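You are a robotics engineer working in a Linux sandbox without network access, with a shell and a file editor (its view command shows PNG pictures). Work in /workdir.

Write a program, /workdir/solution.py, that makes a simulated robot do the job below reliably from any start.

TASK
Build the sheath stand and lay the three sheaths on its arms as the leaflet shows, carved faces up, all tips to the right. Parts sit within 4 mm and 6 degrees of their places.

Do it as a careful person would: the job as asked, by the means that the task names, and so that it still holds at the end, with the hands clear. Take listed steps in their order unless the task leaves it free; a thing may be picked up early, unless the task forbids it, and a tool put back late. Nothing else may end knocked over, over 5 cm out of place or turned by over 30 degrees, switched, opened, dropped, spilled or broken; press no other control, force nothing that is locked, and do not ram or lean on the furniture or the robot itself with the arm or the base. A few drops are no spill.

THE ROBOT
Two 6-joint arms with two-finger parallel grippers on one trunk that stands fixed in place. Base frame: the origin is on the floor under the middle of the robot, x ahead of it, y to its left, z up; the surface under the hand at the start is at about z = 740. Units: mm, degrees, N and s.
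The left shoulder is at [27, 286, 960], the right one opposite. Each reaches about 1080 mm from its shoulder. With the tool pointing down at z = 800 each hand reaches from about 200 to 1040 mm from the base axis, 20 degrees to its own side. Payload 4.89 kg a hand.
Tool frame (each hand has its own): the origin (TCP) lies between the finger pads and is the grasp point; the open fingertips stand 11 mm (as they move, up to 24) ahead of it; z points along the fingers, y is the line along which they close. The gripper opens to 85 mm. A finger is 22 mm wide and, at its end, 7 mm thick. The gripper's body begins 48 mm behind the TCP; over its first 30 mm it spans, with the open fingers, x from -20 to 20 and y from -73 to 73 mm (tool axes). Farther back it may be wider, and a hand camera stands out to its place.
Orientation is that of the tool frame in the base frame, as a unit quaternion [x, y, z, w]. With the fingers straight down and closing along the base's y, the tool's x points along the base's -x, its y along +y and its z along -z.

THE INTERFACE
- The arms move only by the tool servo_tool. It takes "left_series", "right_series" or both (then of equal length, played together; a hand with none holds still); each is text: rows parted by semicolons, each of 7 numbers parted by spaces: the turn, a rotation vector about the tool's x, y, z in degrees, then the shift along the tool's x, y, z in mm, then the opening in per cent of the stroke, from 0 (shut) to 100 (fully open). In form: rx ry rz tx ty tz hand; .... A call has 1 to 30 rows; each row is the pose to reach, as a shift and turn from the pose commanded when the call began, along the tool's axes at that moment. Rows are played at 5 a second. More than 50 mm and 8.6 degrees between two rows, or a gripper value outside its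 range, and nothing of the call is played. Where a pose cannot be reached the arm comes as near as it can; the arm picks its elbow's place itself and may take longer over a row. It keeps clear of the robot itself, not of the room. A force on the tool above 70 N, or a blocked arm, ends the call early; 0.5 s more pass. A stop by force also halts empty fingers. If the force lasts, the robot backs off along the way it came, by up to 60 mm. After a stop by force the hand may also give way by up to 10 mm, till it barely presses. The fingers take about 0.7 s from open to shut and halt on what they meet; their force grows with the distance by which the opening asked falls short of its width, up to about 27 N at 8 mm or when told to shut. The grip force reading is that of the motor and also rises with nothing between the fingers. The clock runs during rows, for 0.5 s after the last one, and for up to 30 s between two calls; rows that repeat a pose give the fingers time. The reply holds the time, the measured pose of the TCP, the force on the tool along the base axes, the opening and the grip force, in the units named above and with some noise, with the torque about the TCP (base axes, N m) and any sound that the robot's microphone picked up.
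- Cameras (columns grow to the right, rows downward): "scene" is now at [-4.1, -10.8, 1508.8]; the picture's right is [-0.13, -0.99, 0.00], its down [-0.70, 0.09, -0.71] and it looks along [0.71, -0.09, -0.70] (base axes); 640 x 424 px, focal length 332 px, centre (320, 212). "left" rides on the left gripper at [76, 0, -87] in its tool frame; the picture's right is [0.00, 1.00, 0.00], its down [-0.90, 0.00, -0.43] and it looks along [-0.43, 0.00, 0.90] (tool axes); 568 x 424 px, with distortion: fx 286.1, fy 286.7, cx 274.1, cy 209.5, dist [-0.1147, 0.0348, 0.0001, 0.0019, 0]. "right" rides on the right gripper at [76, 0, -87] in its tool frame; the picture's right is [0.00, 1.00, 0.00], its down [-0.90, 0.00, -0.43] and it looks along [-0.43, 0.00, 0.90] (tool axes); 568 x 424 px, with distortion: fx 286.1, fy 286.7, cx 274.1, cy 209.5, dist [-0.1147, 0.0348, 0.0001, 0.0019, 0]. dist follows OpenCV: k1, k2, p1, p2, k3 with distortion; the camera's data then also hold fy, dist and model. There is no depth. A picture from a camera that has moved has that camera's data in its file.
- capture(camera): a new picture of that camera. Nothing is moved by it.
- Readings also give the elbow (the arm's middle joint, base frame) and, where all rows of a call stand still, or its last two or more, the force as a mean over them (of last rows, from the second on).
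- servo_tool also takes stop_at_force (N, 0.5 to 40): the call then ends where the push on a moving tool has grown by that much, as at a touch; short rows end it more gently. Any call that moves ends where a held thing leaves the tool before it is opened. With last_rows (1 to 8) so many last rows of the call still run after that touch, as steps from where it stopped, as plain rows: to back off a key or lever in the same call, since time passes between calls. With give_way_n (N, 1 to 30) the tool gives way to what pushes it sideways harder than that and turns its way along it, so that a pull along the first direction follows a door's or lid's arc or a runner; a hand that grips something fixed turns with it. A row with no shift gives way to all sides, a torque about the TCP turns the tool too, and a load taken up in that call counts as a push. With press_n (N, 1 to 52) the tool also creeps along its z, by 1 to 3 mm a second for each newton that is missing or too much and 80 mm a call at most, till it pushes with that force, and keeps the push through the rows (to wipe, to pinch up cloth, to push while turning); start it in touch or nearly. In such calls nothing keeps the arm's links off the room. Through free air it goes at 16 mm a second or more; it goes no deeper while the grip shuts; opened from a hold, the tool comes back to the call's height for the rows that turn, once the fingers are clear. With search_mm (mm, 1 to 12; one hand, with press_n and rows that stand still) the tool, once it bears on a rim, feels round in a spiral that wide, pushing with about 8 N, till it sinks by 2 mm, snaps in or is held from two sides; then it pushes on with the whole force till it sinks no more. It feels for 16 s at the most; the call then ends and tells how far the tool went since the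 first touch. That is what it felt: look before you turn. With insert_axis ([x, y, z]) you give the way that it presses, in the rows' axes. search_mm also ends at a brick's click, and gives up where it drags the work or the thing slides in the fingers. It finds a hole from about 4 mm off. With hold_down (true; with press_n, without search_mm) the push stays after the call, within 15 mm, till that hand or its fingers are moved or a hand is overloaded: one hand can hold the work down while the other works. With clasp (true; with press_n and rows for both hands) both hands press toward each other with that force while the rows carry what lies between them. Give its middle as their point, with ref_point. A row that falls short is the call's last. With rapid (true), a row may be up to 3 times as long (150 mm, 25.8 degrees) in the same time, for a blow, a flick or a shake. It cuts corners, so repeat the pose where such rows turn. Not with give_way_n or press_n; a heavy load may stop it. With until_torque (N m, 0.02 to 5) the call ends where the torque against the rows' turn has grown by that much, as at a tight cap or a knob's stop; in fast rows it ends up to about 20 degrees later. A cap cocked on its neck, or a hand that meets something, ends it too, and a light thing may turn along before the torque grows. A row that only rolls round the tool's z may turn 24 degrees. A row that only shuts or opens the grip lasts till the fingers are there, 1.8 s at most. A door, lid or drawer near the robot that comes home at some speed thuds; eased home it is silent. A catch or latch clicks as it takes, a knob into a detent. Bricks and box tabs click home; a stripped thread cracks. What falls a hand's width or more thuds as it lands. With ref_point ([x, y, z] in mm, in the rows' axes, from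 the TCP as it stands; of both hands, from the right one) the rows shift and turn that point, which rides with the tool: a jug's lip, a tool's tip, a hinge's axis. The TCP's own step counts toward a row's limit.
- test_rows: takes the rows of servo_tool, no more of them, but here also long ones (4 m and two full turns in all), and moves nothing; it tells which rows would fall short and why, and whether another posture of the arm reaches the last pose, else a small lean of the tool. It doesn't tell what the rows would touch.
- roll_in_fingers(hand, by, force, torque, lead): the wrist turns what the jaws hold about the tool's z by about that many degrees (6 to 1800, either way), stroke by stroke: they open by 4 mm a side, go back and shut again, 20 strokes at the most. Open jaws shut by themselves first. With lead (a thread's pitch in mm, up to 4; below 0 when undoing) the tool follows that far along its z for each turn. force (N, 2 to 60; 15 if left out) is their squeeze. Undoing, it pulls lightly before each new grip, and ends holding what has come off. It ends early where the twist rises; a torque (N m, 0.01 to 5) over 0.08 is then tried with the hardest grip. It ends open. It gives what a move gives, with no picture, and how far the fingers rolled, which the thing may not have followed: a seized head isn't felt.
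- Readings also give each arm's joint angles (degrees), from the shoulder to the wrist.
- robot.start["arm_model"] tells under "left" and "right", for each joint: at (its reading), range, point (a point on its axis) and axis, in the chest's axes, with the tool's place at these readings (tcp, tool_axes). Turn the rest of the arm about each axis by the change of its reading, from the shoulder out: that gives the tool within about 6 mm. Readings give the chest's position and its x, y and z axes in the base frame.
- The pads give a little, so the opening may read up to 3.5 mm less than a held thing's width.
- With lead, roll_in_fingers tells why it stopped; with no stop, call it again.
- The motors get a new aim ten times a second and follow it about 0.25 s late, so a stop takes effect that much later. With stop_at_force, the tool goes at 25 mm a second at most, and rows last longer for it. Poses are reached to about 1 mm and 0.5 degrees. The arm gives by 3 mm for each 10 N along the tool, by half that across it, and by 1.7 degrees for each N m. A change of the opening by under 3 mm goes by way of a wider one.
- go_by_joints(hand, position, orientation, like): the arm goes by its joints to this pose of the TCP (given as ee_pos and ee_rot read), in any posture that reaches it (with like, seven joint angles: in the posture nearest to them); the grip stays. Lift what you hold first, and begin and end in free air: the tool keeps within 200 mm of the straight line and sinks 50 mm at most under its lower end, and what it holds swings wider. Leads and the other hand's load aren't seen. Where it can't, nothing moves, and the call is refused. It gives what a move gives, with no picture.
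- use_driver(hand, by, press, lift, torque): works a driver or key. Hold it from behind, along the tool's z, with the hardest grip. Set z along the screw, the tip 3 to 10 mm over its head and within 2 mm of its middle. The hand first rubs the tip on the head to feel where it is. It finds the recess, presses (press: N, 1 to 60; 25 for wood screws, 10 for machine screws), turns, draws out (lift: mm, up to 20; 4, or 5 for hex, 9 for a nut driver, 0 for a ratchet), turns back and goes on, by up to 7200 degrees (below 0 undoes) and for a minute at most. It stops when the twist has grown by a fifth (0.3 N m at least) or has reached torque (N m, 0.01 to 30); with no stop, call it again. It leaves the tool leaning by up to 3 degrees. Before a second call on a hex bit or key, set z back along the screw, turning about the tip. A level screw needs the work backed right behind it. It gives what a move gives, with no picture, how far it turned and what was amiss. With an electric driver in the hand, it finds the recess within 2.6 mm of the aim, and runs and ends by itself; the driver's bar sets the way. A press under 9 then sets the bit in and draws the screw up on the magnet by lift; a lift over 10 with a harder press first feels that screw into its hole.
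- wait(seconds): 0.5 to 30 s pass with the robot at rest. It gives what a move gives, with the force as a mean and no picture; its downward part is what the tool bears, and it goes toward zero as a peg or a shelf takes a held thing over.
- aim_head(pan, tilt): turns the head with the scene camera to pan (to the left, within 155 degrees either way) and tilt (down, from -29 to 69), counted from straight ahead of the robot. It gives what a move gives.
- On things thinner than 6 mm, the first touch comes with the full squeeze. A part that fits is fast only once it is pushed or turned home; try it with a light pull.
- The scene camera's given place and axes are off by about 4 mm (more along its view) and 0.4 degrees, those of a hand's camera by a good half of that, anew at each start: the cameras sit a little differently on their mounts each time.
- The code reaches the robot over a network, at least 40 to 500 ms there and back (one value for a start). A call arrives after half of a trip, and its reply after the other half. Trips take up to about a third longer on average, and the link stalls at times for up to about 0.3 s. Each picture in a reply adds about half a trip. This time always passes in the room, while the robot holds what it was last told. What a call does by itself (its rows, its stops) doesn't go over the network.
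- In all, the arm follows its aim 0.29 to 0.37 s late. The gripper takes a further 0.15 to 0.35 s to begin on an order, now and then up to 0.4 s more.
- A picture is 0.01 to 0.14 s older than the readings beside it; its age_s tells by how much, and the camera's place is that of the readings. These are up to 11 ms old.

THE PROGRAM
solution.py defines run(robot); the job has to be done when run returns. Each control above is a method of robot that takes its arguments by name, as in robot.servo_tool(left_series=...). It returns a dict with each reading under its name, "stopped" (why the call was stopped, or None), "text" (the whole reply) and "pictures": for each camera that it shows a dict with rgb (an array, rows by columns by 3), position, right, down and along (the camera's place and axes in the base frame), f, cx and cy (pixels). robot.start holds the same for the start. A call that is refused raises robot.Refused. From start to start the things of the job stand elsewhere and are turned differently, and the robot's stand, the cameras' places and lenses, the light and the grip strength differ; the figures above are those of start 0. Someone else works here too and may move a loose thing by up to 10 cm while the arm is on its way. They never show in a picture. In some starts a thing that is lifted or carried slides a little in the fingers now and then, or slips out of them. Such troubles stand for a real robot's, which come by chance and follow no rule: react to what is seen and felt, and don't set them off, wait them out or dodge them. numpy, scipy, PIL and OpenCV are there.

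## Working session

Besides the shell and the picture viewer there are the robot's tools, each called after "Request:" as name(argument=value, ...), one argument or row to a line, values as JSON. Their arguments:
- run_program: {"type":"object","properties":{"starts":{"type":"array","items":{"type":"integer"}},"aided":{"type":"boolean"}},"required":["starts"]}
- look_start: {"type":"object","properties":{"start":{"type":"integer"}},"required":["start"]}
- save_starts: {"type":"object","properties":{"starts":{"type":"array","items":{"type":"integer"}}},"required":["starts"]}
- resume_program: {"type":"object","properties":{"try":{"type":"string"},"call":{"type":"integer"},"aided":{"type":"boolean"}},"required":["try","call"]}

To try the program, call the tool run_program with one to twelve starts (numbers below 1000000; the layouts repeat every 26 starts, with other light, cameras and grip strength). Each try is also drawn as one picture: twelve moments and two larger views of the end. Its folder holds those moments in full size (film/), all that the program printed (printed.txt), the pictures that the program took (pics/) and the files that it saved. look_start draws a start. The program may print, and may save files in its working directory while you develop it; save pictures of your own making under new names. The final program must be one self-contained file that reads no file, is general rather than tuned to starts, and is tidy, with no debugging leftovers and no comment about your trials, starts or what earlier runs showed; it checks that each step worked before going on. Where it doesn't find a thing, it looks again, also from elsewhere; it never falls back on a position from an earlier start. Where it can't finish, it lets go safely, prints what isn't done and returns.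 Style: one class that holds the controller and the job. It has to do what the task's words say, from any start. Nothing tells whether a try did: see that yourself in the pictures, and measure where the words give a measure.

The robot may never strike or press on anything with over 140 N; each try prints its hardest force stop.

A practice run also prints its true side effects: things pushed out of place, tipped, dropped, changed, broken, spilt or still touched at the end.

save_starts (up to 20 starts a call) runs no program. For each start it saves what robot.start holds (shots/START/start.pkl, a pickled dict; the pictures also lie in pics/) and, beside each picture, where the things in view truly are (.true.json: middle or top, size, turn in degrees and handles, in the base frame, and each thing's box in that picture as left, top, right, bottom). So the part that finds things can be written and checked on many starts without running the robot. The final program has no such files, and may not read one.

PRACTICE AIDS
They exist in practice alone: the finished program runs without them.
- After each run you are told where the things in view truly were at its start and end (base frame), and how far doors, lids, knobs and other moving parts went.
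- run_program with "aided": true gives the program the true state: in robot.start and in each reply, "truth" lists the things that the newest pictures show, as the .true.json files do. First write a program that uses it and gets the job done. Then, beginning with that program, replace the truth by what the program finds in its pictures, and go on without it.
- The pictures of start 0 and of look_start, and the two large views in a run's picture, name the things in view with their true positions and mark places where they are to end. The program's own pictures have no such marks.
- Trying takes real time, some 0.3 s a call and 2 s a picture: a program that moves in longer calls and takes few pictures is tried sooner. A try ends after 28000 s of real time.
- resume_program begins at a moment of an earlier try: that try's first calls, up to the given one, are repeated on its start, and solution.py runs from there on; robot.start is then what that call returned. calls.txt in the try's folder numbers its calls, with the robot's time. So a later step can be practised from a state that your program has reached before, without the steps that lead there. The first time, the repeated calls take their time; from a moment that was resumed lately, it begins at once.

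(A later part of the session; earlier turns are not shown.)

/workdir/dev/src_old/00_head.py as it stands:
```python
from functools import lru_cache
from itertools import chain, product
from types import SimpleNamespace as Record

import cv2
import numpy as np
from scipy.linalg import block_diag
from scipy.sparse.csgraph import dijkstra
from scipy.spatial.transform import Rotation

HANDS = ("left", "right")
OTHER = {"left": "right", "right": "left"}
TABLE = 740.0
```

```bash
cd /workdir; cat src/00_head.py src/10_geom.py src/20_shapes.py src/25_robot.py
```

```text
from contextlib import suppress
from functools import lru_cache
from itertools import chain, islice, product
from types import SimpleNamespace as Record

import cv2
import numpy as np
from scipy.linalg import block_diag
from scipy.sparse.csgraph import dijkstra
from scipy.spatial.transform import Rotation

HANDS = ("left", "right")
OTHER = {"left": "right", "right": "left"}
TABLE = 740.0


# ---------------------------------------------------------------- poses and boxes

EX, EY, EZ = np.eye(3)


def unit(v):
    v = np.asarray(v, float)
    return v / np.maximum(np.linalg.norm(v, axis=-1, keepdims=True), 1e-9)


def pose(shift=(0, 0, 0), turn=(0, 0, 0)):
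    """4x4 pose from a shift and a rotation vector in degrees (or a 3x3 matrix)."""
    T = np.eye(4)
    turn = np.asarray(turn, float)
    T[:3, :3] = turn if turn.ndim == 2 else cv2.Rodrigues(np.radians(turn))[0]
    T[:3, 3] = shift
    return T


def inverse(T):
    return np.linalg.inv(T)


def turn_of(T):
    """Rotation vector of a pose, in degrees."""
    return Rotation.from_matrix(T[..., :3, :3]).as_rotvec(degrees=True)


def apart(A, B):
    """Distance and angle between two poses."""
    D = inverse(A) @ B
    return np.linalg.norm(D[..., :3, 3], axis=-1), np.linalg.norm(turn_of(D), axis=-1)


def shifted(T, shift):
    """The pose moved along the base axes."""
    T = T.copy()
    T[..., :3, 3] += shift
    return T


def between(A, B, share):
    """The pose that lies the given share of the way from A to B."""
    R = A[:3, :3] @ pose(turn=turn_of(inverse(A) @ B) * share)[:3, :3]
    return pose(A[:3, 3] + (B[:3, 3] - A[:3, 3]) * share, R)


def facing(z, y, at=(0, 0, 0)):
    """Pose with the given z axis and a y axis as near as can be to the given one."""
    z = unit(z)
    y = unit(y - z * np.dot(y, z))
    return pose(at, np.column_stack([np.cross(y, z), y, z]))


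def heading(degrees):
    return np.array([np.cos(np.radians(degrees)), np.sin(np.radians(degrees)), 0.0])


def carry(T, points):
    return points @ T[:3, :3].T + T[:3, 3]


def box(x, y, z, T=np.eye(4)):
    """A box from its ranges, as a 3x5 array: axes, middle, half sizes."""
    span = np.array([x, y, z], float)
    return np.column_stack([T[:3, :3], carry(T, span.mean(1)), np.abs(span[:, 1] - span[:, 0]) / 2])


def bar(a, b, half_x, half_thick):
    """A box from a to b, which lie in a plane of constant x."""
    a, b = np.asarray(a, float), np.asarray(b, float)
    T = facing(b - a, np.cross(b - a, EX), a)
    return box((-half_x, half_x), (-half_thick, half_thick), (0, np.linalg.norm(b - a)), T)


def drum(radius, z, T=np.eye(4)):
    """Three boxes that together are close to a cylinder about z."""
    return [box((-radius, radius), (-.55 * radius, .55 * radius), z, T @ pose(turn=EZ * a))
            for a in (0, 60, 120)]


def placed(T, boxes):
    """Boxes (k, 3, 5) carried by one pose, or by each of several: (..., k, 3, 5)."""
    out = T[..., None, :3, :3] @ boxes
    out[..., 3] += T[..., None, :3, 3]
    out[..., 4] = boxes[..., 4]
    return out


def corners_of(boxes):
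    signs = np.array(list(product((-1, 1), repeat=3)))
    return boxes[:, None, :, 3] + (signs * boxes[:, None, :, 4]) @ boxes[:, :, :3].transpose(0, 2, 1)


def separation(a, b):
    """Gap between the boxes of each pair along their best separating axis; below 0 if they overlap."""
    ax, bx = a[:, :, :3].transpose(0, 2, 1), b[:, :, :3].transpose(0, 2, 1)
    crossed = np.cross(ax[:, :, None], bx[:, None]).reshape(-1, 9, 3)
    length = np.linalg.norm(crossed, axis=2, keepdims=True)
    axes = np.concatenate([ax, bx, np.where(length > 1e-3, crossed / (length + 1e-12), ax[:, :1])], 1)
    extent = np.abs(axes @ a[:, :, :3]) @ a[:, :, 4:] + np.abs(axes @ b[:, :, :3]) @ b[:, :, 4:]
    return (np.abs(axes @ (a[:, :, 3:4] - b[:, :, 3:4])) - extent)[..., 0].max(1)


def gaps(movers, fixed, limit=30.0):
    """Least gap, up to the limit, between each set of boxes (n, k, 3, 5) and the fixed boxes."""
    result = np.full(len(movers), float(limit))
    if not len(fixed) or not len(movers):
        return result
    flat = movers.reshape(-1, 3, 5)
    extents = [(np.abs(b[:, :, :3]) @ b[:, :, 4:])[..., 0] for b in (flat, fixed)]
    near = np.ones((len(flat), len(fixed)), bool)
    for k in range(3):
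        near &= (np.abs(flat[:, k, 3, None] - fixed[:, k, 3])
                 < extents[0][:, k, None] + extents[1][:, k] + limit)
    i, j = np.nonzero(near)
    for s in range(0, len(i), 20000):
        ii, jj = i[s:s + 20000], j[s:s + 20000]
        np.minimum.at(result, ii // movers.shape[1], separation(flat[ii], fixed[jj]))
    return result


def hidden(points, eye, boxes, grow=0.0):
    """Which points have a box between themselves and the eye."""
    if not len(boxes) or not len(points):
        return np.zeros(len(points), bool)
    axes, half = boxes[:, :, :3], np.maximum(boxes[:, None, :, 4] + grow, 0.1)
    start = (eye - boxes[:, None, :, 3]) @ axes
    ray = (points - eye) @ axes
    ray = np.where(np.abs(ray) < 1e-9, 1e-9, ray)
    one, two = (-half - start) / ray, (half - start) / ray
    enter, leave = np.minimum(one, two).max(2), np.maximum(one, two).min(2)
    return ((enter < leave) & (enter < 1) & (enter > 0)).any(0)


# ---------------------------------------------------------------- the kit

SMOOTH, RIDGE, GROOVE = 0, 1, 2
POST_X, POST_Y = 75.0, 28.0         # the mortises on the base: x to the right, y to the back
DOWEL_Y = -12.0                     # on an upright, from its middle
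HOLES_Z = (-47.0, 8.0, 63.0)
BANDS = (-.862, -.34, .164, .762)   # on a sheath, in half lengths from its middle
ARCS = ((-.64, 16.5), (-.5, -16.5), (-.17, 16.5), (0, -16.5), (.345, 16.5), (.5, -16.5))
ROUNDING = .28                      # how far a square edge is eased off on each face


def loft(rings, crease=50.0):
    """Edges of a solid made of polygons stacked along their normal: (from, to, normal, normal, kind)."""
    rings = np.asarray(rings, float)
    axis = unit(rings[-1].mean(0) - rings[0].mean(0))
    if np.cross(rings[0], np.roll(rings[0], -1, 0)).sum(0) @ axis < 0:
        rings = rings[:, ::-1]
    ahead = np.roll(rings, -1, 1)
    sides = unit(np.cross(ahead[1:] - rings[:-1], rings[1:] - ahead[:-1]))
    cap = np.broadcast_to(axis, sides[:1].shape)
    faces = np.concatenate([-cap, sides, cap])
    found = []
    for a, b, n, m in chain(
            zip(*(v.reshape(-1, 3) for v in (rings, ahead, faces[:-1], faces[1:]))),
            zip(*(v.reshape(-1, 3) for v in (rings[:-1], rings[1:], sides, np.roll(sides, 1, 1))))):
        sharp = n @ m < np.cos(np.radians(crease))
        found.append((a, b, n, m, SMOOTH if not sharp else RIDGE if np.cross(n, m) @ (b - a) < 0 else GROOVE))
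    return found


def prism(outline, axis, half):
    """Edges of a polygon, given in the other two axes, drawn out along an axis."""
    return loft([np.insert(np.array(outline, float), axis, side, axis=1) for side in (-half, half)], 25)


def lathe(profile, at=(0, 0, 0), sides=16):
    """Edges of a round solid about z, from (radius, z) pairs."""
    return loft([[heading(360 * k / sides) * r + EZ * z + at for k in range(sides)] for r, z in profile], 70)


def rim(middle, u, v):
    """Edges round a rectangular hole with half sides u and v, in a face that looks along u x v."""
    middle, u, v = (np.asarray(w, float) for w in (middle, u, v))
    corners = [middle + u + v, middle - u + v, middle - u - v, middle + u - v]
    normal = unit(np.cross(u, v))
    return [(corners[k - 1], corners[k], normal, normal, RIDGE) for k in range(4)]


def shape(stuff, edges, boxes, step, rests, pinches, core=None, balance=(0, 0, 0), folds=1):
    """A part's model.

    rests: the part's axes that can point up when it lies on the table.
    pinches: (closing axis, width, points between the fingers).
    core: boxes inside the part, where its boxes stand out beyond its edges.
    folds: in how many ways it can be turned about its z and stay the same.
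    """
    rows = []
    for a, b, n, m, sharpness in edges:
        length = np.linalg.norm(b - a)
        count = max(1, int(round(length / step)))
        start = a - (n + m) * ROUNDING * (sharpness == RIDGE and abs(n @ m) < .5)
        rows += [[*(start + (b - a) * (k + .5) / count), *unit(b - a), *n, *m, sharpness, length / count / step]
                 for k in range(count)]
    rows, boxes = np.array(rows), np.array(boxes)
    corners = corners_of(boxes).reshape(-1, 3)
    return Record(stuff=stuff, points=rows[:, :3], along=rows[:, 3:6], normals=(rows[:, 6:9], rows[:, 9:12]),
                  sharpness=rows[:, 12], share=np.minimum(rows[:, 13], 1), boxes=boxes, corners=corners,
                  core=boxes if core is None else np.array(core), half=np.abs(corners).max(0),
                  rests=rests, pinches=pinches, balance=np.array(balance, float),
                  twins=np.array([pose(turn=EZ * 360 * k / folds) for k in range(folds)]))


def base_shape():
    edges = prism([(-125, -70), (125, -70), (125, 70), (-125, 70)], 2, 14)
    for x in (-POST_X, POST_X):
        edges += rim((x, POST_Y, 14), EX * 10.4, EY * 20.4)
    boxes = [box((-125, 125), (-70, 7.6), (-14, 14)), box((-125, 125), (48.4, 70), (-14, 14)),
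             box((-125, 125), (7.6, 48.4), (-14, -6))]
    boxes += [box(x, (7.6, 48.4), (-6, 14)) for x in ((-125, -85.4), (-64.6, 64.6), (85.4, 125))]
    points = [(x, POST_Y, z) for x in (-105.2, 105.2) for z in (10, 12.5)]
    return shape("oak", edges, boxes, 5, [EZ], [(EX, 39.6, points)], core=[box((-125, 125), (-70, 70), (-14, 14))],
                 balance=(0, POST_Y, 0))


def upright_shape():
    edges = prism([(-20, -112), (20, -112), (20, -93), (27, -93), (27, 101.6), (20.4, 101.6), (20.4, 88.6),
                   (7.8, 88.6), (7.8, 101.6), (-27, 101.6), (-27, -93), (-20, -93)], 0, 10)
    edges += lathe([(4, 101.6), (4, 111), (2.5, 113)], EY * DOWEL_Y, 12)
    for z in HOLES_Z:
        edges += rim((0, -27, z), EX * 5.3, EZ * 6.5)
    boxes = [box((-10, 10), (-20, 20), (-113, -93)), box((-10, 10), (-27, 27), (-93, 88.6)),
             box((-10, 10), (-27, 7.6), (88.6, 101.6)), box((-10, 10), (20.4, 27), (88.6, 101.6)),
             box((-3, 3), (DOWEL_Y - 3, DOWEL_Y + 3), (101.6, 113))]
    points = [(0, 0, z) for z in range(-60, 61, 15)]
    return shape("oak", edges, boxes, 3, [EX, -EX, EY, -EY], [(EY, 54, points), (EX, 20, points)])


def rail_shape():
    side = [(110, 13), (110, -13), (85.7, -13), (85.7, 0), (64.3, 0), (64.3, -13)]
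    edges = prism(side + [(-x, z) for x, z in side[::-1]], 1, 6)
    boxes = [box((-110, 110), (-6, 6), (0, 13))]
    boxes += [box(x, (-6, 6), (-13, 0)) for x in ((-110, -85.7), (-64.3, 64.3), (85.7, 110))]
    points = [(x, 0, 0) for x in range(-45, 46, 15)]
    return shape("oak", edges, boxes, 3, [EZ, -EZ, EY], [(EY, 12, points), (EZ, 26, points)], folds=2)


def arm_shape():
    edges = prism([(42.7, -11.5), (42.7, .3), (-32.3, .3), (-37.2, 11.2), (-42.7, 11.2), (-42.7, -5),
                   (-36.3, -11.5)], 0, 5)
    boxes = [box((-5, 5), (-36.3, 42.7), (-11.5, .3)), box((-5, 5), (-42.7, -36.3), (-5, 11.2))]
    points = [(0, y, -5.6) for y in (-20, -10, 0, 15, 30)]
    return shape("rosewood", edges, boxes, 2, [EZ, EX, -EX], [(EX, 10, points), (EZ, 12, points)],
                 balance=(0, -3, -5))


def finial_shape():
    edges = lathe([(11, -14.5), (10.9, -6.6), (8.5, -1.5), (10.8, 3.6), (10.7, 7.4), (7.4, 12), (1, 14.5)],
                  sides=24)
    return shape("brass", edges, drum(11, (-14.5, 14)), 2, [EZ, EX], [(EY, 22, [(0, 0, 0)])],
                 core=[box((-5, 5), (-5, 5), (-14, 12))], folds=12)


def sheath_shape(stuff, half):
    """A sheath with its tip toward +x and its carved face toward +z."""
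    sections = np.array([(-half, 21.7, 9.7), (half - 34.5, 14.5, 9.3), (half - 17, 10.8, 9), (half, 3.4, 4.7)])

    def breadth(x):
        return np.interp(x, sections[:, 0], sections[:, 1])

    rings = [[(x, sy * (w - c * (1 - np.cos(a))), sz * (t - c * (1 - np.sin(a))))
              for sy, sz in ((1, 1), (-1, 1), (-1, -1), (1, -1)) for a in np.radians([0, 45, 90][::sy * sz])]
             for x, w, t in sections for c in [min(3.5, w / 4)]]
    edges = loft(rings, 60)
    for band, side, out in product(BANDS, (-5, 5), (1, -1)):
        x = half * band + side
        edges += [(*np.array([(x, s * (breadth(x) - 4), 9.8 * out) for s in (-1, 1)]), EZ * out, EZ * out, RIDGE),
                  (*np.array([(x, (breadth(x) + .2) * out, z) for z in (-6, 6)]), EY * out, EY * out, RIDGE)]
    cuts = np.r_[np.linspace(-half, half - 34.5, 6), half - 17, half]
    boxes = [box(x, (-breadth(np.mean(x)), breadth(np.mean(x))), (-10, 10)) for x in zip(cuts, cuts[1:])]
    pinches = [(EY, 2 * breadth(x - 8), [(x, 0, 0)]) for x in range(-42, 19, 10)]
    pinches += [(EZ, 19, [(x, 0, 0) for x in range(-50, 51, 10)])]
    return shape(stuff, edges, boxes, 4, [EZ, -EZ], pinches, core=[box((-half, half - 30), (-12, 12), (-7, 7))],
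                 balance=(-12, 0, 0))


KIT = {"base": base_shape(), "upright": upright_shape(), "rail": rail_shape(), "arm": arm_shape(),
       "finial": finial_shape(), "dark sheath": sheath_shape("rosewood", 145),
       "red sheath": sheath_shape("red", 132.5), "pale sheath": sheath_shape("pale", 120)}


# ---------------------------------------------------------------- the robot's body

SHOULDER = np.array([60.0, 420.0, 960.0])       # of the left arm; the right one is its mirror image
UPPER_ARM, FOREARM, WRIST_SIDE, WRIST, TOOL = 425.0, 392.0, 134.0, 100.0, 242.0
JOINT_LOW = np.array([-80, -40, 17, 5, 14, -171])
JOINT_HIGH = np.array([80, 105, 150, 265, 145, 171])
MIRROR = {"left": np.eye(4), "right": np.diag([1.0, -1, 1, 1])}
STROKE = 85.0
CAMERA = facing((-.431, 0, .9024), np.array([-.9024, 0, -.431]), (76, 0, -87))


def fingertip(width):
    """How far the fingertips stand ahead of the TCP at this opening."""
    return np.sqrt(57.15 ** 2 - (width / 2 - 4.9) ** 2) - 32.6


def gripper(width):
    """Boxes round a hand at an opening, in the tool's frame; the four of the fingers come first."""
    half, tip = width / 2, fingertip(width)
    fingers, links = [], []
    for s in (1, -1):
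        knee = (0, s * (57 + half * .2), -58 - half * .45)
        fingers += [box((-11, 11), (s * half, s * (half + 7)), (tip - 38, tip)),
                    box((-9, 9), (s * half, s * (half + 12)), (tip - 38, tip - 4))]
        links += [box((-14, 14), (s * (half + 1), s * (half + 28)), (tip - 51, tip - 38)),
                  bar((0, s * (half + 8), tip - 40), (0, s * 12.7, -77), 20, 7),
                  bar((0, s * (half + 24), tip - 43), knee, 14, 8), bar(knee, (0, s * 30, -82), 14, 8)]
    body = [box((-20, 20), (-24, 24), (-80, -47)), box((-20, 20), (-43, 43), (-95, -66)),
            box((-61, -30), (-19, 19), (-113, -76)), box((-22, 22), (-14, 14), (-24, 3), CAMERA),
            box((30, 70), (-12, 12), (-122, -98))]
    return np.array(fingers + links + body + drum(39, (-190, -84)) + drum(43, (-298, -190)))


GRIPPERS = np.array([gripper(width) for width in np.arange(STROKE + 1)])


def hands_at(tools, widths):
    """Boxes (..., k, 3, 5) round a hand at each of the poses and openings."""
    return placed(tools, GRIPPERS[np.clip(np.round(widths), 0, STROKE).astype(int)])


def joints(hand, T):
    """Joint angles (..., 6) for tool poses, with the elbow up; the elbow's is 0 where a pose is too far."""
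    T = MIRROR[hand] @ T @ MIRROR[hand]
    z = T[..., :3, 2]
    wrist = T[..., :3, 3] - TOOL * z - SHOULDER
    away = np.maximum(np.hypot(wrist[..., 0], wrist[..., 1]), WRIST_SIDE)
    pan = np.arctan2(wrist[..., 1], wrist[..., 0]) + np.arcsin(WRIST_SIDE / away)
    c, s = np.cos(pan), np.sin(pan)
    swing = np.arccos(np.clip(z[..., 0] * s - z[..., 1] * c, -1, 1))
    pitch = np.arctan2(-z[..., 0] * c - z[..., 1] * s, -z[..., 2])
    out = wrist[..., 0] * c + wrist[..., 1] * s - WRIST * np.cos(pitch)
    up = wrist[..., 2] + WRIST * np.sin(pitch)
    elbow = np.arccos(np.clip((out ** 2 + up ** 2 - UPPER_ARM ** 2 - FOREARM ** 2) / (2 * UPPER_ARM * FOREARM), -1, 1))
    lift = np.arctan2(out, up) - np.arctan2(FOREARM * np.sin(elbow), UPPER_ARM + FOREARM * np.cos(elbow))
    axis = np.stack([c * np.cos(pitch), s * np.cos(pitch), -np.sin(pitch)], -1)
    roll = np.arctan2((axis * T[..., :3, 1]).sum(-1), -(axis * T[..., :3, 0]).sum(-1))
    return np.degrees(np.stack([-pan, lift, elbow, lift + elbow - pitch, swing, -roll], -1))


def leeway(q):
    """Degrees that the tightest joint has left; below 0 where the pose is out of reach."""
    return np.minimum(q - JOINT_LOW, JOINT_HIGH - q).min(-1)


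def posture(hand, q):
    """Tool poses (n, 4, 4) and boxes round the arm's links (n, 5, 3, 5) for joint angles (n, 6)."""
    pan, lift, elbow, bend, swing, roll = np.radians(q).T[:, :, None]
    out, side = np.cos(pan) * EX - np.sin(pan) * EY, np.sin(pan) * EX + np.cos(pan) * EY
    upper, lower, axis = (np.sin(a) * out + np.cos(a) * EZ
                          for a in (lift, lift + elbow, lift + elbow - bend + np.pi / 2))
    at_elbow = SHOULDER + UPPER_ARM * upper
    at_wrist = at_elbow + FOREARM * lower
    z = np.sin(swing) * np.cross(side, axis) - np.cos(swing) * side
    x = -np.cos(roll) * axis + np.sin(roll) * np.cross(z, axis)
    T = np.tile(np.eye(4), (len(q), 1, 1))
    T[:, :3] = np.stack([x, np.cross(z, x), z, at_wrist - WRIST_SIDE * side + WRIST * axis + TOOL * z], -1)
    links = [(upper, SHOULDER + UPPER_ARM / 2 * upper - 138 * side, (55, 55, UPPER_ARM / 2)),
             (lower, at_elbow - 72 * side, (58, 130, 58)),
             (lower, at_elbow + FOREARM / 2 * lower - 7 * side, (42, 42, FOREARM / 2)),
             (axis, at_wrist - 20 * side, (41, 75, 41)), (axis, at_wrist - WRIST_SIDE * side, (41, 41, 54))]
    boxes = np.stack([np.stack([np.cross(side, along), side, along, middle, np.broadcast_to(half, middle.shape)], -1)
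                      for along, middle, half in links], 1)
    return MIRROR[hand] @ T @ MIRROR[hand], placed(MIRROR[hand], boxes)


def limbs(hand, tools, widths):
    """Boxes (n, k, 3, 5) round an arm and its hand at each tool pose; the last eleven are the bulky ones."""
    return np.hstack([hands_at(tools, widths), posture(hand, joints(hand, tools))[1]])
```

```bash
cd /workdir; cat src/30_vision.py
```

```text
# ---------------------------------------------------------------- pictures

# Hues as (log red/green, log green/blue), counted from the table's own: the two ends of each one's range.
HUES = {"table": ((0, 0), (.01, .01)), "oak": ((.13, .13), (.22, .27)), "rosewood": ((.12, -.055), (.21, -.03)),
        "red": ((.38, .02), (.65, .08)), "pale": ((.02, .115), (.05, .17)), "brass": ((-.02, .3), (.25, 1.2)),
        "grey": ((-.13, -.11), (-.3, -.35))}
FAR = 560.0                         # what is farther from a camera is too small to judge
SEEK = (9, 7, 5, 4, 3, 2)           # how far, in pixels, each round of a fit looks for an edge
COLOUR_AXES = np.array([[.5, .6, .4], [1.8, -1.8, 0], [.5, .9, -1.4]], np.float32)


def hues_of(rgb):
    """For each pixel: log red/green, log green/blue and log brightness."""
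    r, g, b = cv2.split(np.log(cv2.GaussianBlur(rgb.astype(np.float32), (0, 0), .7) + 4))
    return np.dstack([r - g, g - b, g])


def commonest(hues, start, radii):
    """The densest hue near a first guess, with its brightness."""
    for radius in radii:
        near = np.linalg.norm(hues[:, :2] - start[:2], axis=1) < radius
        if near.sum() > 300:
            start = np.median(hues[near], axis=0)
    return start


def materials(hues, table):
    """For each material, a picture of how likely each pixel is to show it."""
    light = hues[..., 2] - table[2]
    u, v = hues[..., 0] - table[0] + .06 * light, hues[..., 1] - table[1] + .04 * light
    spread = .028 + .9 * np.exp(-hues[..., 2])
    odds = {}
    for name, (a, b) in HUES.items():
        du, dv = b[0] - a[0], b[1] - a[1]
        share = np.clip(((u - a[0]) * du + (v - a[1]) * dv) / (du * du + dv * dv), 0, 1)
        miss = np.hypot(u - a[0] - share * du, v - a[1] - share * dv) / spread
        odds[name] = (1 + miss * miss / 6) ** -4 * (.3 if name == "brass" else 1)
    odds["pale"] = odds["pale"] / (1 + np.exp(-(light + .25) * 8))
    total = sum(odds.values()) + 1e-3
    shares = {name: (p / total).astype(np.float32) for name, p in odds.items()}
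    shares["paper"] = (shares["grey"] * (light > .1)).astype(np.float32)
    return shares


def project(view, local):
    """Pixel places of points given in the camera's frame."""
    depth = np.maximum(local[..., 2], 1.0)
    x, y = local[..., 0] / depth, local[..., 1] / depth
    k1, k2, p1, p2, k3 = view.dist
    r = np.minimum(x * x + y * y, 3.0)
    gain = 1 + r * (k1 + r * (k2 + r * k3))
    return np.stack([(x * gain + 2 * p1 * x * y + p2 * (r + 2 * x * x)) * view.fx + view.cx,
                     (y * gain + 2 * p2 * x * y + p1 * (r + 2 * y * y)) * view.fy + view.cy], -1)


def within(view, pixels, margin=3):
    rows, columns = view.rgb.shape[:2]
    return ((pixels > margin) & (pixels < np.array([columns, rows]) - 1 - margin)).all(-1)


def sample(image, pixels):
    """The image's values at an (n, m) array of pixel places."""
    pixels = pixels.astype(np.float32)
    return cv2.remap(image, pixels[..., 0], pixels[..., 1], cv2.INTER_LINEAR, borderMode=cv2.BORDER_REPLICATE)


def edges_seen(model, T, eye, screens):
    """Indices of the edge points that show from the eye when the part stands at T, and how much would unscreened."""
    local = carry(inverse(T), eye)
    sight = unit(local - model.points)
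    one, two = ((n * sight).sum(1) for n in model.normals)
    most, least = np.maximum(one, two), np.minimum(one, two)
    outline = (most > 0) & (least <= 0)
    shown = np.select([model.sharpness == SMOOTH, model.sharpness == RIDGE],
                      [outline, outline & (most > .1) | (least > .15)], least > .15)
    index = np.nonzero(shown & (np.abs((model.along * sight).sum(1)) < .95))[0]
    index = index[~hidden(model.points[index], local, model.core, -0.4)]
    return index[~hidden(carry(T, model.points[index]), eye, screens, 0.5)], model.share[index].sum()


def edge_lines(view, model, T, index):
    """For edge points of a part at T in the camera's frame: where they show, how far each can be trusted,
    and how it moves across its edge with the part's and the camera's pose."""
    local = carry(T, model.points[index])
    pixels = project(view, local)
    along = unit(project(view, local + model.along[index] @ T[:3, :3].T) - pixels)
    normals = np.stack([-along[:, 1], along[:, 0]], 1)
    pull = ((project(view, local + np.eye(3)[:, None] * .1) - pixels) * normals).sum(2).T * 10
    own = pull @ T[:3, :3]
    inside = within(view, pixels) & (local[:, 2] > 30) & (local[:, 2] < FAR)
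    return Record(pixels=pixels, normals=normals, share=model.share[index] * inside,
                  blur=np.hypot(1, .5 * view.fx / np.maximum(local[:, 2], 30)),
                  by_part=np.hstack([own, np.radians(np.cross(model.points[index], own))]),
                  by_camera=-np.hstack([pull, np.radians(np.cross(local, pull))]))


def nearest_edges(view, pixels, normals, reach):
    """Offset along each normal to the likeliest edge in the picture, and how clear that edge is."""
    steps = np.arange(-reach - 1.5, reach + 1.75, 0.5)
    line = pixels[:, None] + normals[:, None] * steps[:, None]
    side = np.stack([normals[:, 1], -normals[:, 0]], 1)[:, None]
    profile = sum(sample(view.soft, line + side * k) for k in (-1, 0, 1)) / 3
    slope = np.linalg.norm(profile[:, 4:] - profile[:, :-4], axis=2)
    level = profile[..., :1].mean(1) + 30
    steps, before, here, after = steps[3:-3], slope[:, :-2], slope[:, 1:-1], slope[:, 2:]
    clear = np.where((here >= before) & (here > after), 1 - np.exp(-(here / level / 0.09) ** 2), 0)
    best = (clear * (here / level) ** .3 * np.exp(-(steps / reach) ** 2)).argmax(1)
    pick = np.arange(len(best)), best
    bend = np.minimum(before[pick] - 2 * here[pick] + after[pick], -1e-6)
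    return steps[best] + np.clip((before[pick] - after[pick]) / bend / 4, -.3, .3), clear[pick]


def outline_mask(view, boxes):
    """Picture mask of what the boxes cover."""
    mask = np.zeros(view.rgb.shape[:2], np.uint8)
    if len(boxes):
        for local in carry(inverse(view.T), corners_of(boxes)):
            if local[:, 2].min() > 8:
                hull = cv2.convexHull(np.round(project(view, local) * 4).astype(np.int32))
                cv2.fillConvexPoly(mask, hull, 1, shift=2)
    return mask


def in_sight(view, pixels, screens, margin=3):
    """Which pixel places are in the picture, and clear of the robot and the screens."""
    blind = cv2.dilate(outline_mask(view, np.concatenate([screens, view.body])), np.ones((margin, margin), np.uint8))
    return within(view, pixels, margin) & (sample(blind, pixels) == 0)


def plan_view(views, stuff, grid, screens):
    """How surely each point of a level grid shows the material (-1 to 1; 0 where no picture sees it)."""
    total, weights = np.zeros(grid.shape[:2]), np.zeros(grid.shape[:2])
    for view in views:
        local = carry(inverse(view.T), grid)
        pixels = project(view, local)
        seen = in_sight(view, pixels, screens) & (local[..., 2] > 30)
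        weight = seen * ((view.T[2, 3] - grid[0, 0, 2]) / np.linalg.norm(local, axis=-1)) ** 4
        total += weight * (2 * sample(view.stuff[stuff], pixels) - 1)
        weights += weight
    return (total / (weights + .01)).astype(np.float32)


def matches(evidence, cell, half, count):
    """The best places for a rectangle on a plan view: (score, row, column, heading)."""
    reach = int(np.hypot(*half) / cell) + 7
    i, j = np.mgrid[-reach:reach + 1, -reach:reach + 1] * cell
    best, turns = np.full(evidence.shape, -9.0), np.zeros(evidence.shape)
    for turn in np.arange(0, 180, 5) if half[0] > 1.5 * half[1] else [0]:
        c, s, _ = heading(turn)
        beyond = np.maximum(np.abs(i * c + j * s) - half[0], np.abs(j * c - i * s) - half[1])
        inner, outer = beyond < 0, (beyond > 4) & (beyond < 11)
        kernel = (inner / inner.sum() - .5 * outer / outer.sum()).astype(np.float32)
        score = cv2.filter2D(evidence, -1, kernel, borderType=cv2.BORDER_CONSTANT) / 1.5
        turns[score > best] = turn
        best = np.maximum(best, score)
    found = []
    for _ in range(count):
        row, column = np.unravel_index(best.argmax(), best.shape)
        found.append((best[row, column], row, column, turns[row, column]))
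        across, along = np.mgrid[:best.shape[0], :best.shape[1]]
        c, s, _ = heading(turns[row, column])
        i, j = (across - row) * cell, (along - column) * cell
        best[(np.abs(i * c + j * s) < half[0]) & (np.abs(j * c - i * s) < half[1] + 8)] = -9
    return found


def lying(model, up, at, turn, level=TABLE):
    """Pose of a part that rests with one of its axes up and its longest level axis at a heading."""
    long = np.eye(3)[np.argmax(model.half * (np.abs(up) < .5))]
    T = facing(EZ, heading(turn)) @ inverse(facing(up, long))
    T[:3, 3] = at[0], at[1], level - (model.corners @ up).min()
    return T


def firmness(shifts, turns):
    """Weights for a fit, from how far each shift (mm) and turn (degrees) may well be off."""
    return np.diag(1 / np.concatenate([np.broadcast_to(shifts, 3), np.broadcast_to(turns, 3)]) ** 2.0)


def firmness_about(axis, along, across, about, tilt):
    """The same, for a thing that can go wrong in one way along an axis and in another across it."""
    one = np.outer(axis, axis)
    weights = np.zeros((6, 6))
    weights[:3, :3] = one / along ** 2 + (np.eye(3) - one) / across ** 2
    weights[3:, 3:] = one / about ** 2 + (np.eye(3) - one) / tilt ** 2
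    return weights


def resting(T):
    """Fit weights for a part that lies on the table."""
    return firmness_about(T[2, :3], .03, 30, 20, .03)


def fit(guesses, views, reaches, mount_weights=np.eye(12) * 1e7):
    """Moves each guess (model, T, firm, screens, hand) till its edges lie on those in the pictures.

    A guess with a hand has its T in that tool's frame. Each guess gets a score from 0 to 1, and the
    share of it that the best view shows. The mounts of the hand cameras are fitted too, as far as
    their weights allow; their corrections and new weights are returned.
    """
    mounts = {hand: np.eye(4) for hand in HANDS}
    firsts = np.array([*mounts.values()] + [guess.T for guess in guesses])
    for round_, reach in enumerate((*reaches, reaches[-1])):
        backs = inverse(np.array([*mounts.values()] + [guess.T for guess in guesses])) @ firsts
        normal = block_diag(mount_weights, *(guess.firm for guess in guesses))
        pull = normal @ np.hstack([backs[:, :3, 3], turn_of(backs)]).ravel()
        for k, guess in enumerate(guesses):
            agreeing, seen, guess.sight = 0.0, 3.0, 0.0
            if round_ % 3 == 0:
                guess.shown = {}
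            for n, view in enumerate(views):
                eye = view.T @ mounts[view.hand]
                T = view.tools[guess.hand] @ guess.T if guess.hand else guess.T
                if n not in guess.shown:
                    guess.shown[n] = edges_seen(guess.model, T, eye[:3, 3], np.concatenate([guess.screens, view.body]))
                index, whole = guess.shown[n]
                if len(index) < 4:
                    continue
                rows = edge_lines(view, guess.model, inverse(eye) @ T, index)
                offset, clear = nearest_edges(view, rows.pixels, rows.normals, reach)
                weight = clear * rows.share / rows.blur ** 2 / (1 + (offset * 3.5 / reach) ** 2) ** 2
                change = np.hstack([rows.by_camera, rows.by_part])
                slots = np.r_[np.arange(6) + 6 * HANDS.index(view.hand), np.arange(6) + 12 + 6 * k]
                normal[np.ix_(slots, slots)] += change.T @ (change * weight[:, None])
                pull[slots] += change.T @ (weight * offset)
                beside = rows.pixels[:, None] + rows.normals[:, None] * [[-1.5], [1.5]]
                own_stuff = sample(view.stuff[guess.model.stuff], beside).max(1)
                agreeing += rows.share @ (clear * np.exp(-(offset / rows.blur / 1.1) ** 2) * (.5 + .5 * own_stuff))
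                seen += rows.share.sum()
                guess.sight = max(guess.sight, rows.share.sum() / whole)
            guess.score = agreeing / seen
        if round_ < len(reaches):
            steps = [pose(step[:3], step[3:]) for step in np.linalg.solve(normal, pull).reshape(-1, 6)]
            mounts = {hand: mounts[hand] @ step for hand, step in zip(HANDS, steps)}
            for guess, step in zip(guesses, steps[2:]):
                guess.T = guess.T @ step
    return mounts, inverse(inverse(normal)[:12, :12])


def refit(guess, views, *rings):
    """The guess fitted close to where it is, unless it fits clearly better farther off.

    Each ring holds further poses to start from; it is tried only while the fit is poor.
    """
    rings = ([guess.T], *rings)
    fit([guess], views, (3, 3, 2, 2))
    for starts, enough in zip(rings, (1, .6, .48)):
        if guess.score < enough:
            rivals = [Record(**{**vars(guess), "T": T}) for T in starts]
            for k in range(0, len(rivals), 50):
                fit(rivals[k:k + 50], views, SEEK)
            best = max(rivals, key=lambda rival: rival.score)
            guess = best if best.score > guess.score + .06 else guess
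    return guess


def around(T, mm, axes):
    """The pose shifted both ways along some of its own axes."""
    return [T @ pose(axis * shift) for axis in axes for shift in (-mm, mm)]


def carved(view, model, T, screens):
    """Whether the face toward +z of a sheath at T shows its carved arcs; None if too little of it is seen."""
    half = model.half[0]
    grid = level_grid((20 - half, .7 * half), (-12, 12.1), .5, 9.7)
    x, y = grid[..., 0], grid[..., 1]
    pixels = project(view, carry(inverse(view.T) @ T, grid))
    grey = cv2.GaussianBlur(np.log(sample(view.rgb, pixels).sum(2) + 30.0), (0, 0), 1.6)
    marks = np.abs(cv2.Sobel(grey, -1, 0, 2))
    wood = in_sight(view, pixels, screens, 9) & (np.min([np.abs(x - half * band) for band in BANDS], 0) > 10)
    off = np.min([np.abs(np.hypot(x - half * along, y - across) - 15.2) for along, across in ARCS], 0)
    arcs, plain = marks[wood & (off < 1.5) & (np.abs(y) > 3)], marks[wood & (off > 3.5)]
    return arcs.mean() > 2.1 * plain.mean() if min(len(arcs), len(plain)) > 400 else None


def weights_from(view, eye, model, T, screens):
    """The fit weights that a picture from the eye's pose would give for a part at T."""
    rows = edge_lines(view, model, inverse(eye) @ T, edges_seen(model, T, eye[:3, 3], screens)[0])
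    return rows.by_part.T @ (rows.by_part * (rows.share / rows.blur ** 2 / 2)[:, None])


def doubt(weights, point):
    """How far a point of a part may well be off, in mm, under these fit weights."""
    change = np.hstack([np.eye(3), np.radians(np.cross(np.eye(3), point)).T])
    return np.sqrt(np.trace(change @ inverse(weights) @ change.T))


def make_view(picture, hand, mount, table, tools, body):
    """A picture made ready for fitting; its table hue is found anew, starting from the given one."""
    axes = Rotation.from_matrix(np.column_stack([picture[k] for k in ("right", "down", "along")])).as_matrix()
    view = Record(hand=hand, rgb=picture["rgb"], T=pose(picture["position"], axes) @ mount, tools=tools, body=body,
                  fx=picture["f"], fy=picture.get("fy", picture["f"]), cx=picture["cx"], cy=picture["cy"],
                  dist=picture.get("dist", np.zeros(5)))
    view.soft = cv2.GaussianBlur(view.rgb.astype(np.float32), (0, 0), .6) @ COLOUR_AXES.T
    hues = hues_of(view.rgb)
    local = carry(inverse(view.T), level_grid((680, 1060), (-540, 540), 5.0))
    pixels = project(view, local)
    on_table = sample(hues, pixels)[within(view, pixels) & (local[..., 2] > 30)]
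    view.table = (commonest(on_table, np.median(on_table, axis=0), (.1, .06, .04, .03)) if table is None
                  else commonest(on_table, table, (.04, .03)))
    view.stuff = materials(hues, view.table)
    return view


def level_grid(x, y, cell, level=TABLE):
    return np.stack(np.meshgrid(np.arange(*x, cell), np.arange(*y, cell), [level], indexing="ij"), -1)[:, :, 0]


def find_leaflet(views):
    """Pose of the middle of the leaflet's lower edge, with x leading away behind it, or None."""
    grid = level_grid((850, 1300), (-600, 600), 3.0)
    paper = cv2.blur(plan_view(views, "paper", grid, np.zeros((0, 3, 5))), (5, 3)) > 0
    rows = paper.argmax(0)
    edge = grid[rows, np.arange(len(rows))][paper.any(0)]
    best, found = 40, None
    for turn in np.arange(-30, 31, .5):
        away = edge @ heading(turn)
        on_line = np.abs(away - away[:, None]) < 3
        if len(edge) and on_line.sum(1).max() > best:
            points = edge[on_line[on_line.sum(1).argmax()]]
            best, found = len(points), pose(np.percentile(points, (2, 98), axis=0).mean(0), EZ * turn)
    return found


def find_lying(model, views, screens, wanted, rests, region):
    """Guesses for parts of one kind that lie on the table, the best first; screens hide what is known."""
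    guesses, cell = [], 2.0 if model.half.max() < 50 else 3.0
    for axis in dict.fromkeys(np.abs(up).argmax() for up in rests):
        grid = level_grid(*region, cell, TABLE + 1.2 * model.half[axis])
        half = np.sort(np.delete(model.half, axis))[::-1]
        for score, row, column, turn in matches(plan_view(views, model.stuff, grid, screens), cell, half, wanted + 2):
            if score < .2:
                break
            at = grid[row, column]
            turns = turn + np.arange(0, 360, 180 if half[0] > 1.5 * half[1] or axis == 2 else 30)
            ways = [lying(model, up, at + heading(way) * slide, way) for up in rests if up[axis] for way in turns
                    for slide in ((0,) if half[0] < 115 else (-9, 0, 9))]
            ways = [Record(model=model, T=T, firm=resting(T), screens=screens, hand=None) for T in ways]
            fit(ways, sorted(views, key=lambda view: -sight_of(view, at))[:3], SEEK)
            guesses += ways
    chosen = []
    for guess in sorted(guesses, key=lambda guess: -guess.score):
        taken = [placed(other.T, model.boxes) for other in chosen] + [screens]
        if guess.sight > .3 and gaps(placed(guess.T, model.boxes)[None], np.concatenate(taken))[0] > -3:
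            chosen.append(guess)
    return chosen[:wanted]


def best_lying(guess, view):
    """A lying part's pose in a close view: as guessed, unless it fits clearly better shifted or on another side."""
    model, (x, y), reach = guess.model, guess.T[:2, 3], guess.model.half.max() + 40
    others = find_lying(model, [view], guess.screens, 1, model.rests, ((x - reach, x + reach), (y - reach, y + reach)))
    starts = []
    for T in [guess.T] + [other.T for other in others if apart(other.T, guess.T)[1] > 20]:
        along = T[:3, model.half.argmax()] * (1, 1, 0)
        starts += [shifted(T, along * a + np.cross(EZ, along) * b) for a in range(-12, 13, 6) for b in (-2, 2)]
    rivals = [Record(**{**vars(guess), "T": T, "firm": resting(T)}) for T in starts]
    fit([guess, *rivals], [view], SEEK)
    best = max(rivals, key=lambda rival: rival.score)
    return best.T if best.score > max(guess.score + .1, SURE) else guess.T


def sight_of(view, point):
    """How well a view shows a point: 0 if not at all, more from nearer and nearer the picture's middle."""
    local = carry(inverse(view.T), point)
    shown = within(view, project(view, local), 15) and not hidden(point[None], view.T[:3, 3], view.body)[0]
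    return shown * max(local[2], 0) ** 2 / np.linalg.norm(local) ** 3
```

```bash
cd /workdir; cat src/35_grips.py
```

```text
# ---------------------------------------------------------------- grips and paths

DEPTH = 12.0                        # how far the fingertips reach past the point that they pinch
PLAY = 12.0                         # how much wider than a part the fingers open
STANDOFF = 60.0                     # how far behind its grip a hand stops to look


def backed(tools, distance):
    """Tool poses moved back along their own z."""
    return shifted(tools, -tools[..., :3, 2] * np.asarray(distance)[..., None])


def lowest(boxes):
    return (boxes[..., 2, 3] - (np.abs(boxes[..., 2, :3]) * boxes[..., 4]).sum(-1)).min(-1)


def subset(grips, index):
    return Record(tools=grips.tools[index], widths=grips.widths[index], costs=grips.costs[index])


@lru_cache(maxsize=None)
def grips_of(name):
    """Every way to pinch a part: the tool's poses in its frame, the widths, and how poor each grip is."""
    model, found = KIT[name], []
    for axis, width, points in model.pinches:
        for point, side, turn in product(points, (1, -1), range(0, 360, 10)):
            z = pose(turn=axis * turn)[:3, :3] @ np.roll(axis, 1)
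            found.append((facing(z, axis * side, point + z * (DEPTH - fingertip(width))), width,
                          (np.linalg.norm(point - model.balance) / 40) ** 2))
    grips = Record(**{key: np.array(column) for key, column in zip(("tools", "widths", "costs"), zip(*found))})
    opened, shut = hands_at(grips.tools, grips.widths + PLAY), hands_at(grips.tools, grips.widths)
    grips = subset(grips, (gaps(opened, model.boxes, 3) > 2) & (gaps(shut[:, 4:], model.boxes, 3) > 0))
    count = len(model.twins) if len(model.twins) > 2 else 1
    return Record(tools=(model.twins[:count, None] @ grips.tools).reshape(-1, 4, 4),
                  widths=np.tile(grips.widths, count), costs=np.tile(grips.costs, count))


def grips_from_above(name, T):
    """The grips on a part at T that come from above, each drawn back till its fingertips clear the table."""
    grips = grips_of(name)
    grips = subset(grips, (T @ grips.tools)[:, 2, 2] < -.6)
    tools = T @ grips.tools
    back = np.maximum(TABLE + 1.5 - lowest(hands_at(tools, grips.widths)[:, :4]), 0) / -tools[:, 2, 2]
    grips.tools, grips.costs = backed(grips.tools, back), grips.costs * 4 + (back / 9) ** 2
    return subset(grips, back < DEPTH + 2)


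def room_at(hand, tools, widths, fixed, limit=20.0):
    """Gap between an arm and the fixed boxes or the table at each tool pose, less a margin for its bulky parts."""
    q = joints(hand, tools)
    hands, links = hands_at(tools, widths), posture(hand, q)[1]
    return np.min([gaps(hands[:, :4], fixed, limit), gaps(hands[:, 4:], fixed, limit + 2) - 2,
                   gaps(links, fixed, limit + 8) - 8, lowest(np.hstack([hands[:, 4:], links])) - TABLE - 5,
                   np.where((leeway(q) > 0) & (lowest(hands[:, :4]) > TABLE), limit, -99)], axis=0)


def strain(hand, tools, widths, way, fixed, costs, enough=40, least=1.0):
    """The costs plus a charge for each tight place; infinite where there is less than the least room.

    At each pose the hand has to come or go along its fingers while they are open, and along the
    shifts of the way while they are shut. Only the most promising poses are examined.
    """
    ends = [tools, backed(tools, STANDOFF), shifted(tools, way[-1])]
    slack = np.min([leeway(joints(hand, end)) for end in ends], axis=0)
    costs = np.where(slack > 1 + least, costs + 8 / np.maximum(slack, 1), np.inf)
    order = np.argsort(costs)[:np.isfinite(costs).sum()]
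    result = np.full(len(costs), np.inf)
    for start in range(0, min(len(order), 6000), 150):
        index, gap = order[start:start + 150], 20.0
        for shift, back, extra in ([(0, b, PLAY) for b in (0, 20, 40, STANDOFF)] + [(s, 0, 0) for s in (0, *way)]):
            if len(index):
                poses = backed(shifted(tools[index], shift), back)
                gap = np.minimum(gap, room_at(hand, poses, widths[index] + extra, fixed))
                index, gap = index[gap > least], gap[gap > least]
        result[index] = costs[index] + 10 / (gap + 1)
        if np.isfinite(result).sum() >= enough:
            break
    return result


def crowding(grips, grip, width):
    """The grips' costs, with a charge for coming near the other hand, which has a grip on the same part."""
    other = np.concatenate([hands_at(backed(grip, back), width + extra)
                            for back, extra in ((0, 0), (0, PLAY), (30, PLAY), (STANDOFF, PLAY))])
    gap = np.min([gaps(hands_at(backed(grips.tools, back), grips.widths + PLAY), other, 40)
                  for back in (0, STANDOFF)], axis=0)
    return np.where(gap > 12, grips.costs + 40 / np.maximum(gap, 1), np.inf)


def effort(a, b):
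    """Rough seconds that an arm needs between two sets of joint angles."""
    return np.linalg.norm((a - b) * (1.6, 1.6, 1.2, 1, 1, .8), axis=-1) / 40


def sweep(hand, a, b, mm, degrees):
    """Tool poses from one set of joint angles to another, in steps no longer than those given."""
    probe = posture(hand, np.linspace(a, b, 13))[0]
    far, turn = apart(probe[:-1], probe[1:])
    count = max(int(np.ceil(12 * max(far.max() / mm, turn.max() / degrees))), 1)
    return posture(hand, np.linspace(a, b, count + 1))[0]


def straight(A, B, mm=40.0, degrees=7.5):
    """Tool poses along the straight line from A to B, without A."""
    far, turn = apart(A, B)
    count = max(int(np.ceil(max(far / mm, turn / degrees))), 1)
    return [between(A, B, (k + 1) / count) for k in range(count)]


def slides(T, moves, count):
    """Poses (n, count, 4, 4) of a part that slides from T by each move (x, y, turn); the shift is done early."""
    shares = np.linspace(0, 1, count)
    turns = Rotation.from_rotvec(np.outer(moves[:, 2, None] * shares, EZ), degrees=True).as_matrix()
    poses = np.tile(T, (len(moves), count, 1, 1))
    poses[..., :3, :3] = turns.reshape(-1, count, 3, 3) @ T[:3, :3]
    poses[..., :2, 3] += moves[:, None, :2] * np.minimum(2.5 * shares, 1)[:, None]
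    return poses


def grazes(ways, fixed):
    """Which ways, each a row of boxes, come near the fixed boxes, and nearer than they begin."""
    return gaps(ways, fixed, 20) < gaps(ways[:, :1], fixed, 20) - 2


def route(hand, start, goal, width, load, fixed, front):
    """Tool poses of a free way from start to goal for a hand, or None.

    Its load, boxes in the tool's frame, is kept over the table, which begins at x = front.
    """
    def room(tools):
        gap = room_at(hand, tools, width, fixed)
        if len(load):
            loads = placed(tools, load)
            gap = np.min([gap, gaps(loads, fixed, 20), lowest(loads) - TABLE, loads[..., 0, 3].mean(1) - front], axis=0)
        return np.minimum(gap, np.maximum(lowest(hands_at(tools, width)[:, :4]) - TABLE - 15, 1))

    def free(a, b):
        tools = sweep(hand, a, b, 12, 4)
        ways = [np.add(*apart(end, tools)) for end in (start, goal)]
        needed = np.minimum(15, np.min([gap - 1 + way / 8 for gap, way in zip(end_gaps, ways)], axis=0))
        return (room(tools) >= needed).all()

    end_gaps = np.minimum(room(np.array([start, goal])), 10)
    side = MIRROR[hand][1, 1]
    stops = [start, goal]
    stops += [shifted(backed(end, back), shift) for end in (start, goal) for back in (0, 70)
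              for shift in ((0, 0, 0), (0, 0, 50), (0, 0, 130), (0, 0, 240), (-70, 0, 40), (-30, 120 * side, 90))]
    stops += [shifted(between(start, goal, .5), (x, 0, z)) for x in (0, -90) for z in (80, 200)]
    stops += [pose((x, y * side, 1080), end[:3, :3])
              for x, y in product((600, 710), (150, 400)) for end in (start, goal, PARKED[hand])]
    q = joints(hand, np.array(stops))
    q = q[(leeway(q) > 1) & (room(np.array(stops)) > 5) | (np.arange(len(q)) < 2)]
    lengths, known = effort(q[:, None], q) + .3, set()
    for _ in range(400):
        before = dijkstra(lengths, indices=1, return_predecessors=True)[1]
        if before[0] < 0:
            return None
        path = [0]
        while path[-1] != 1:
            path.append(before[path[-1]])
        for i, j in zip(path, path[1:]):
            if (i, j) not in known and not free(q[i], q[j]):
                lengths[i, j] = lengths[j, i] = np.inf
                break
            known.add((i, j))
        else:
            return [T for i, j in zip(path, path[1:]) for T in sweep(hand, q[i], q[j], 42, 7.6)[1:]]
    return None


def camera_at(place, turn=0.0, pitch=0.0):
    """Tool pose that has its camera at the place, turned about the vertical and pitched forward from straight down."""
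    T = pose(turn=EZ * turn) @ pose(turn=-EY * pitch) @ facing(-EZ, EY)
    return shifted(T, place - carry(T, CAMERA[:3, 3]))


TURNS = np.array([pose(turn=R) for R in Rotation.random(500, 0).as_matrix()])
PARKED = {hand: MIRROR[hand] @ camera_at((480, 380, 1160), 0, 5) @ MIRROR[hand] for hand in HANDS}
```

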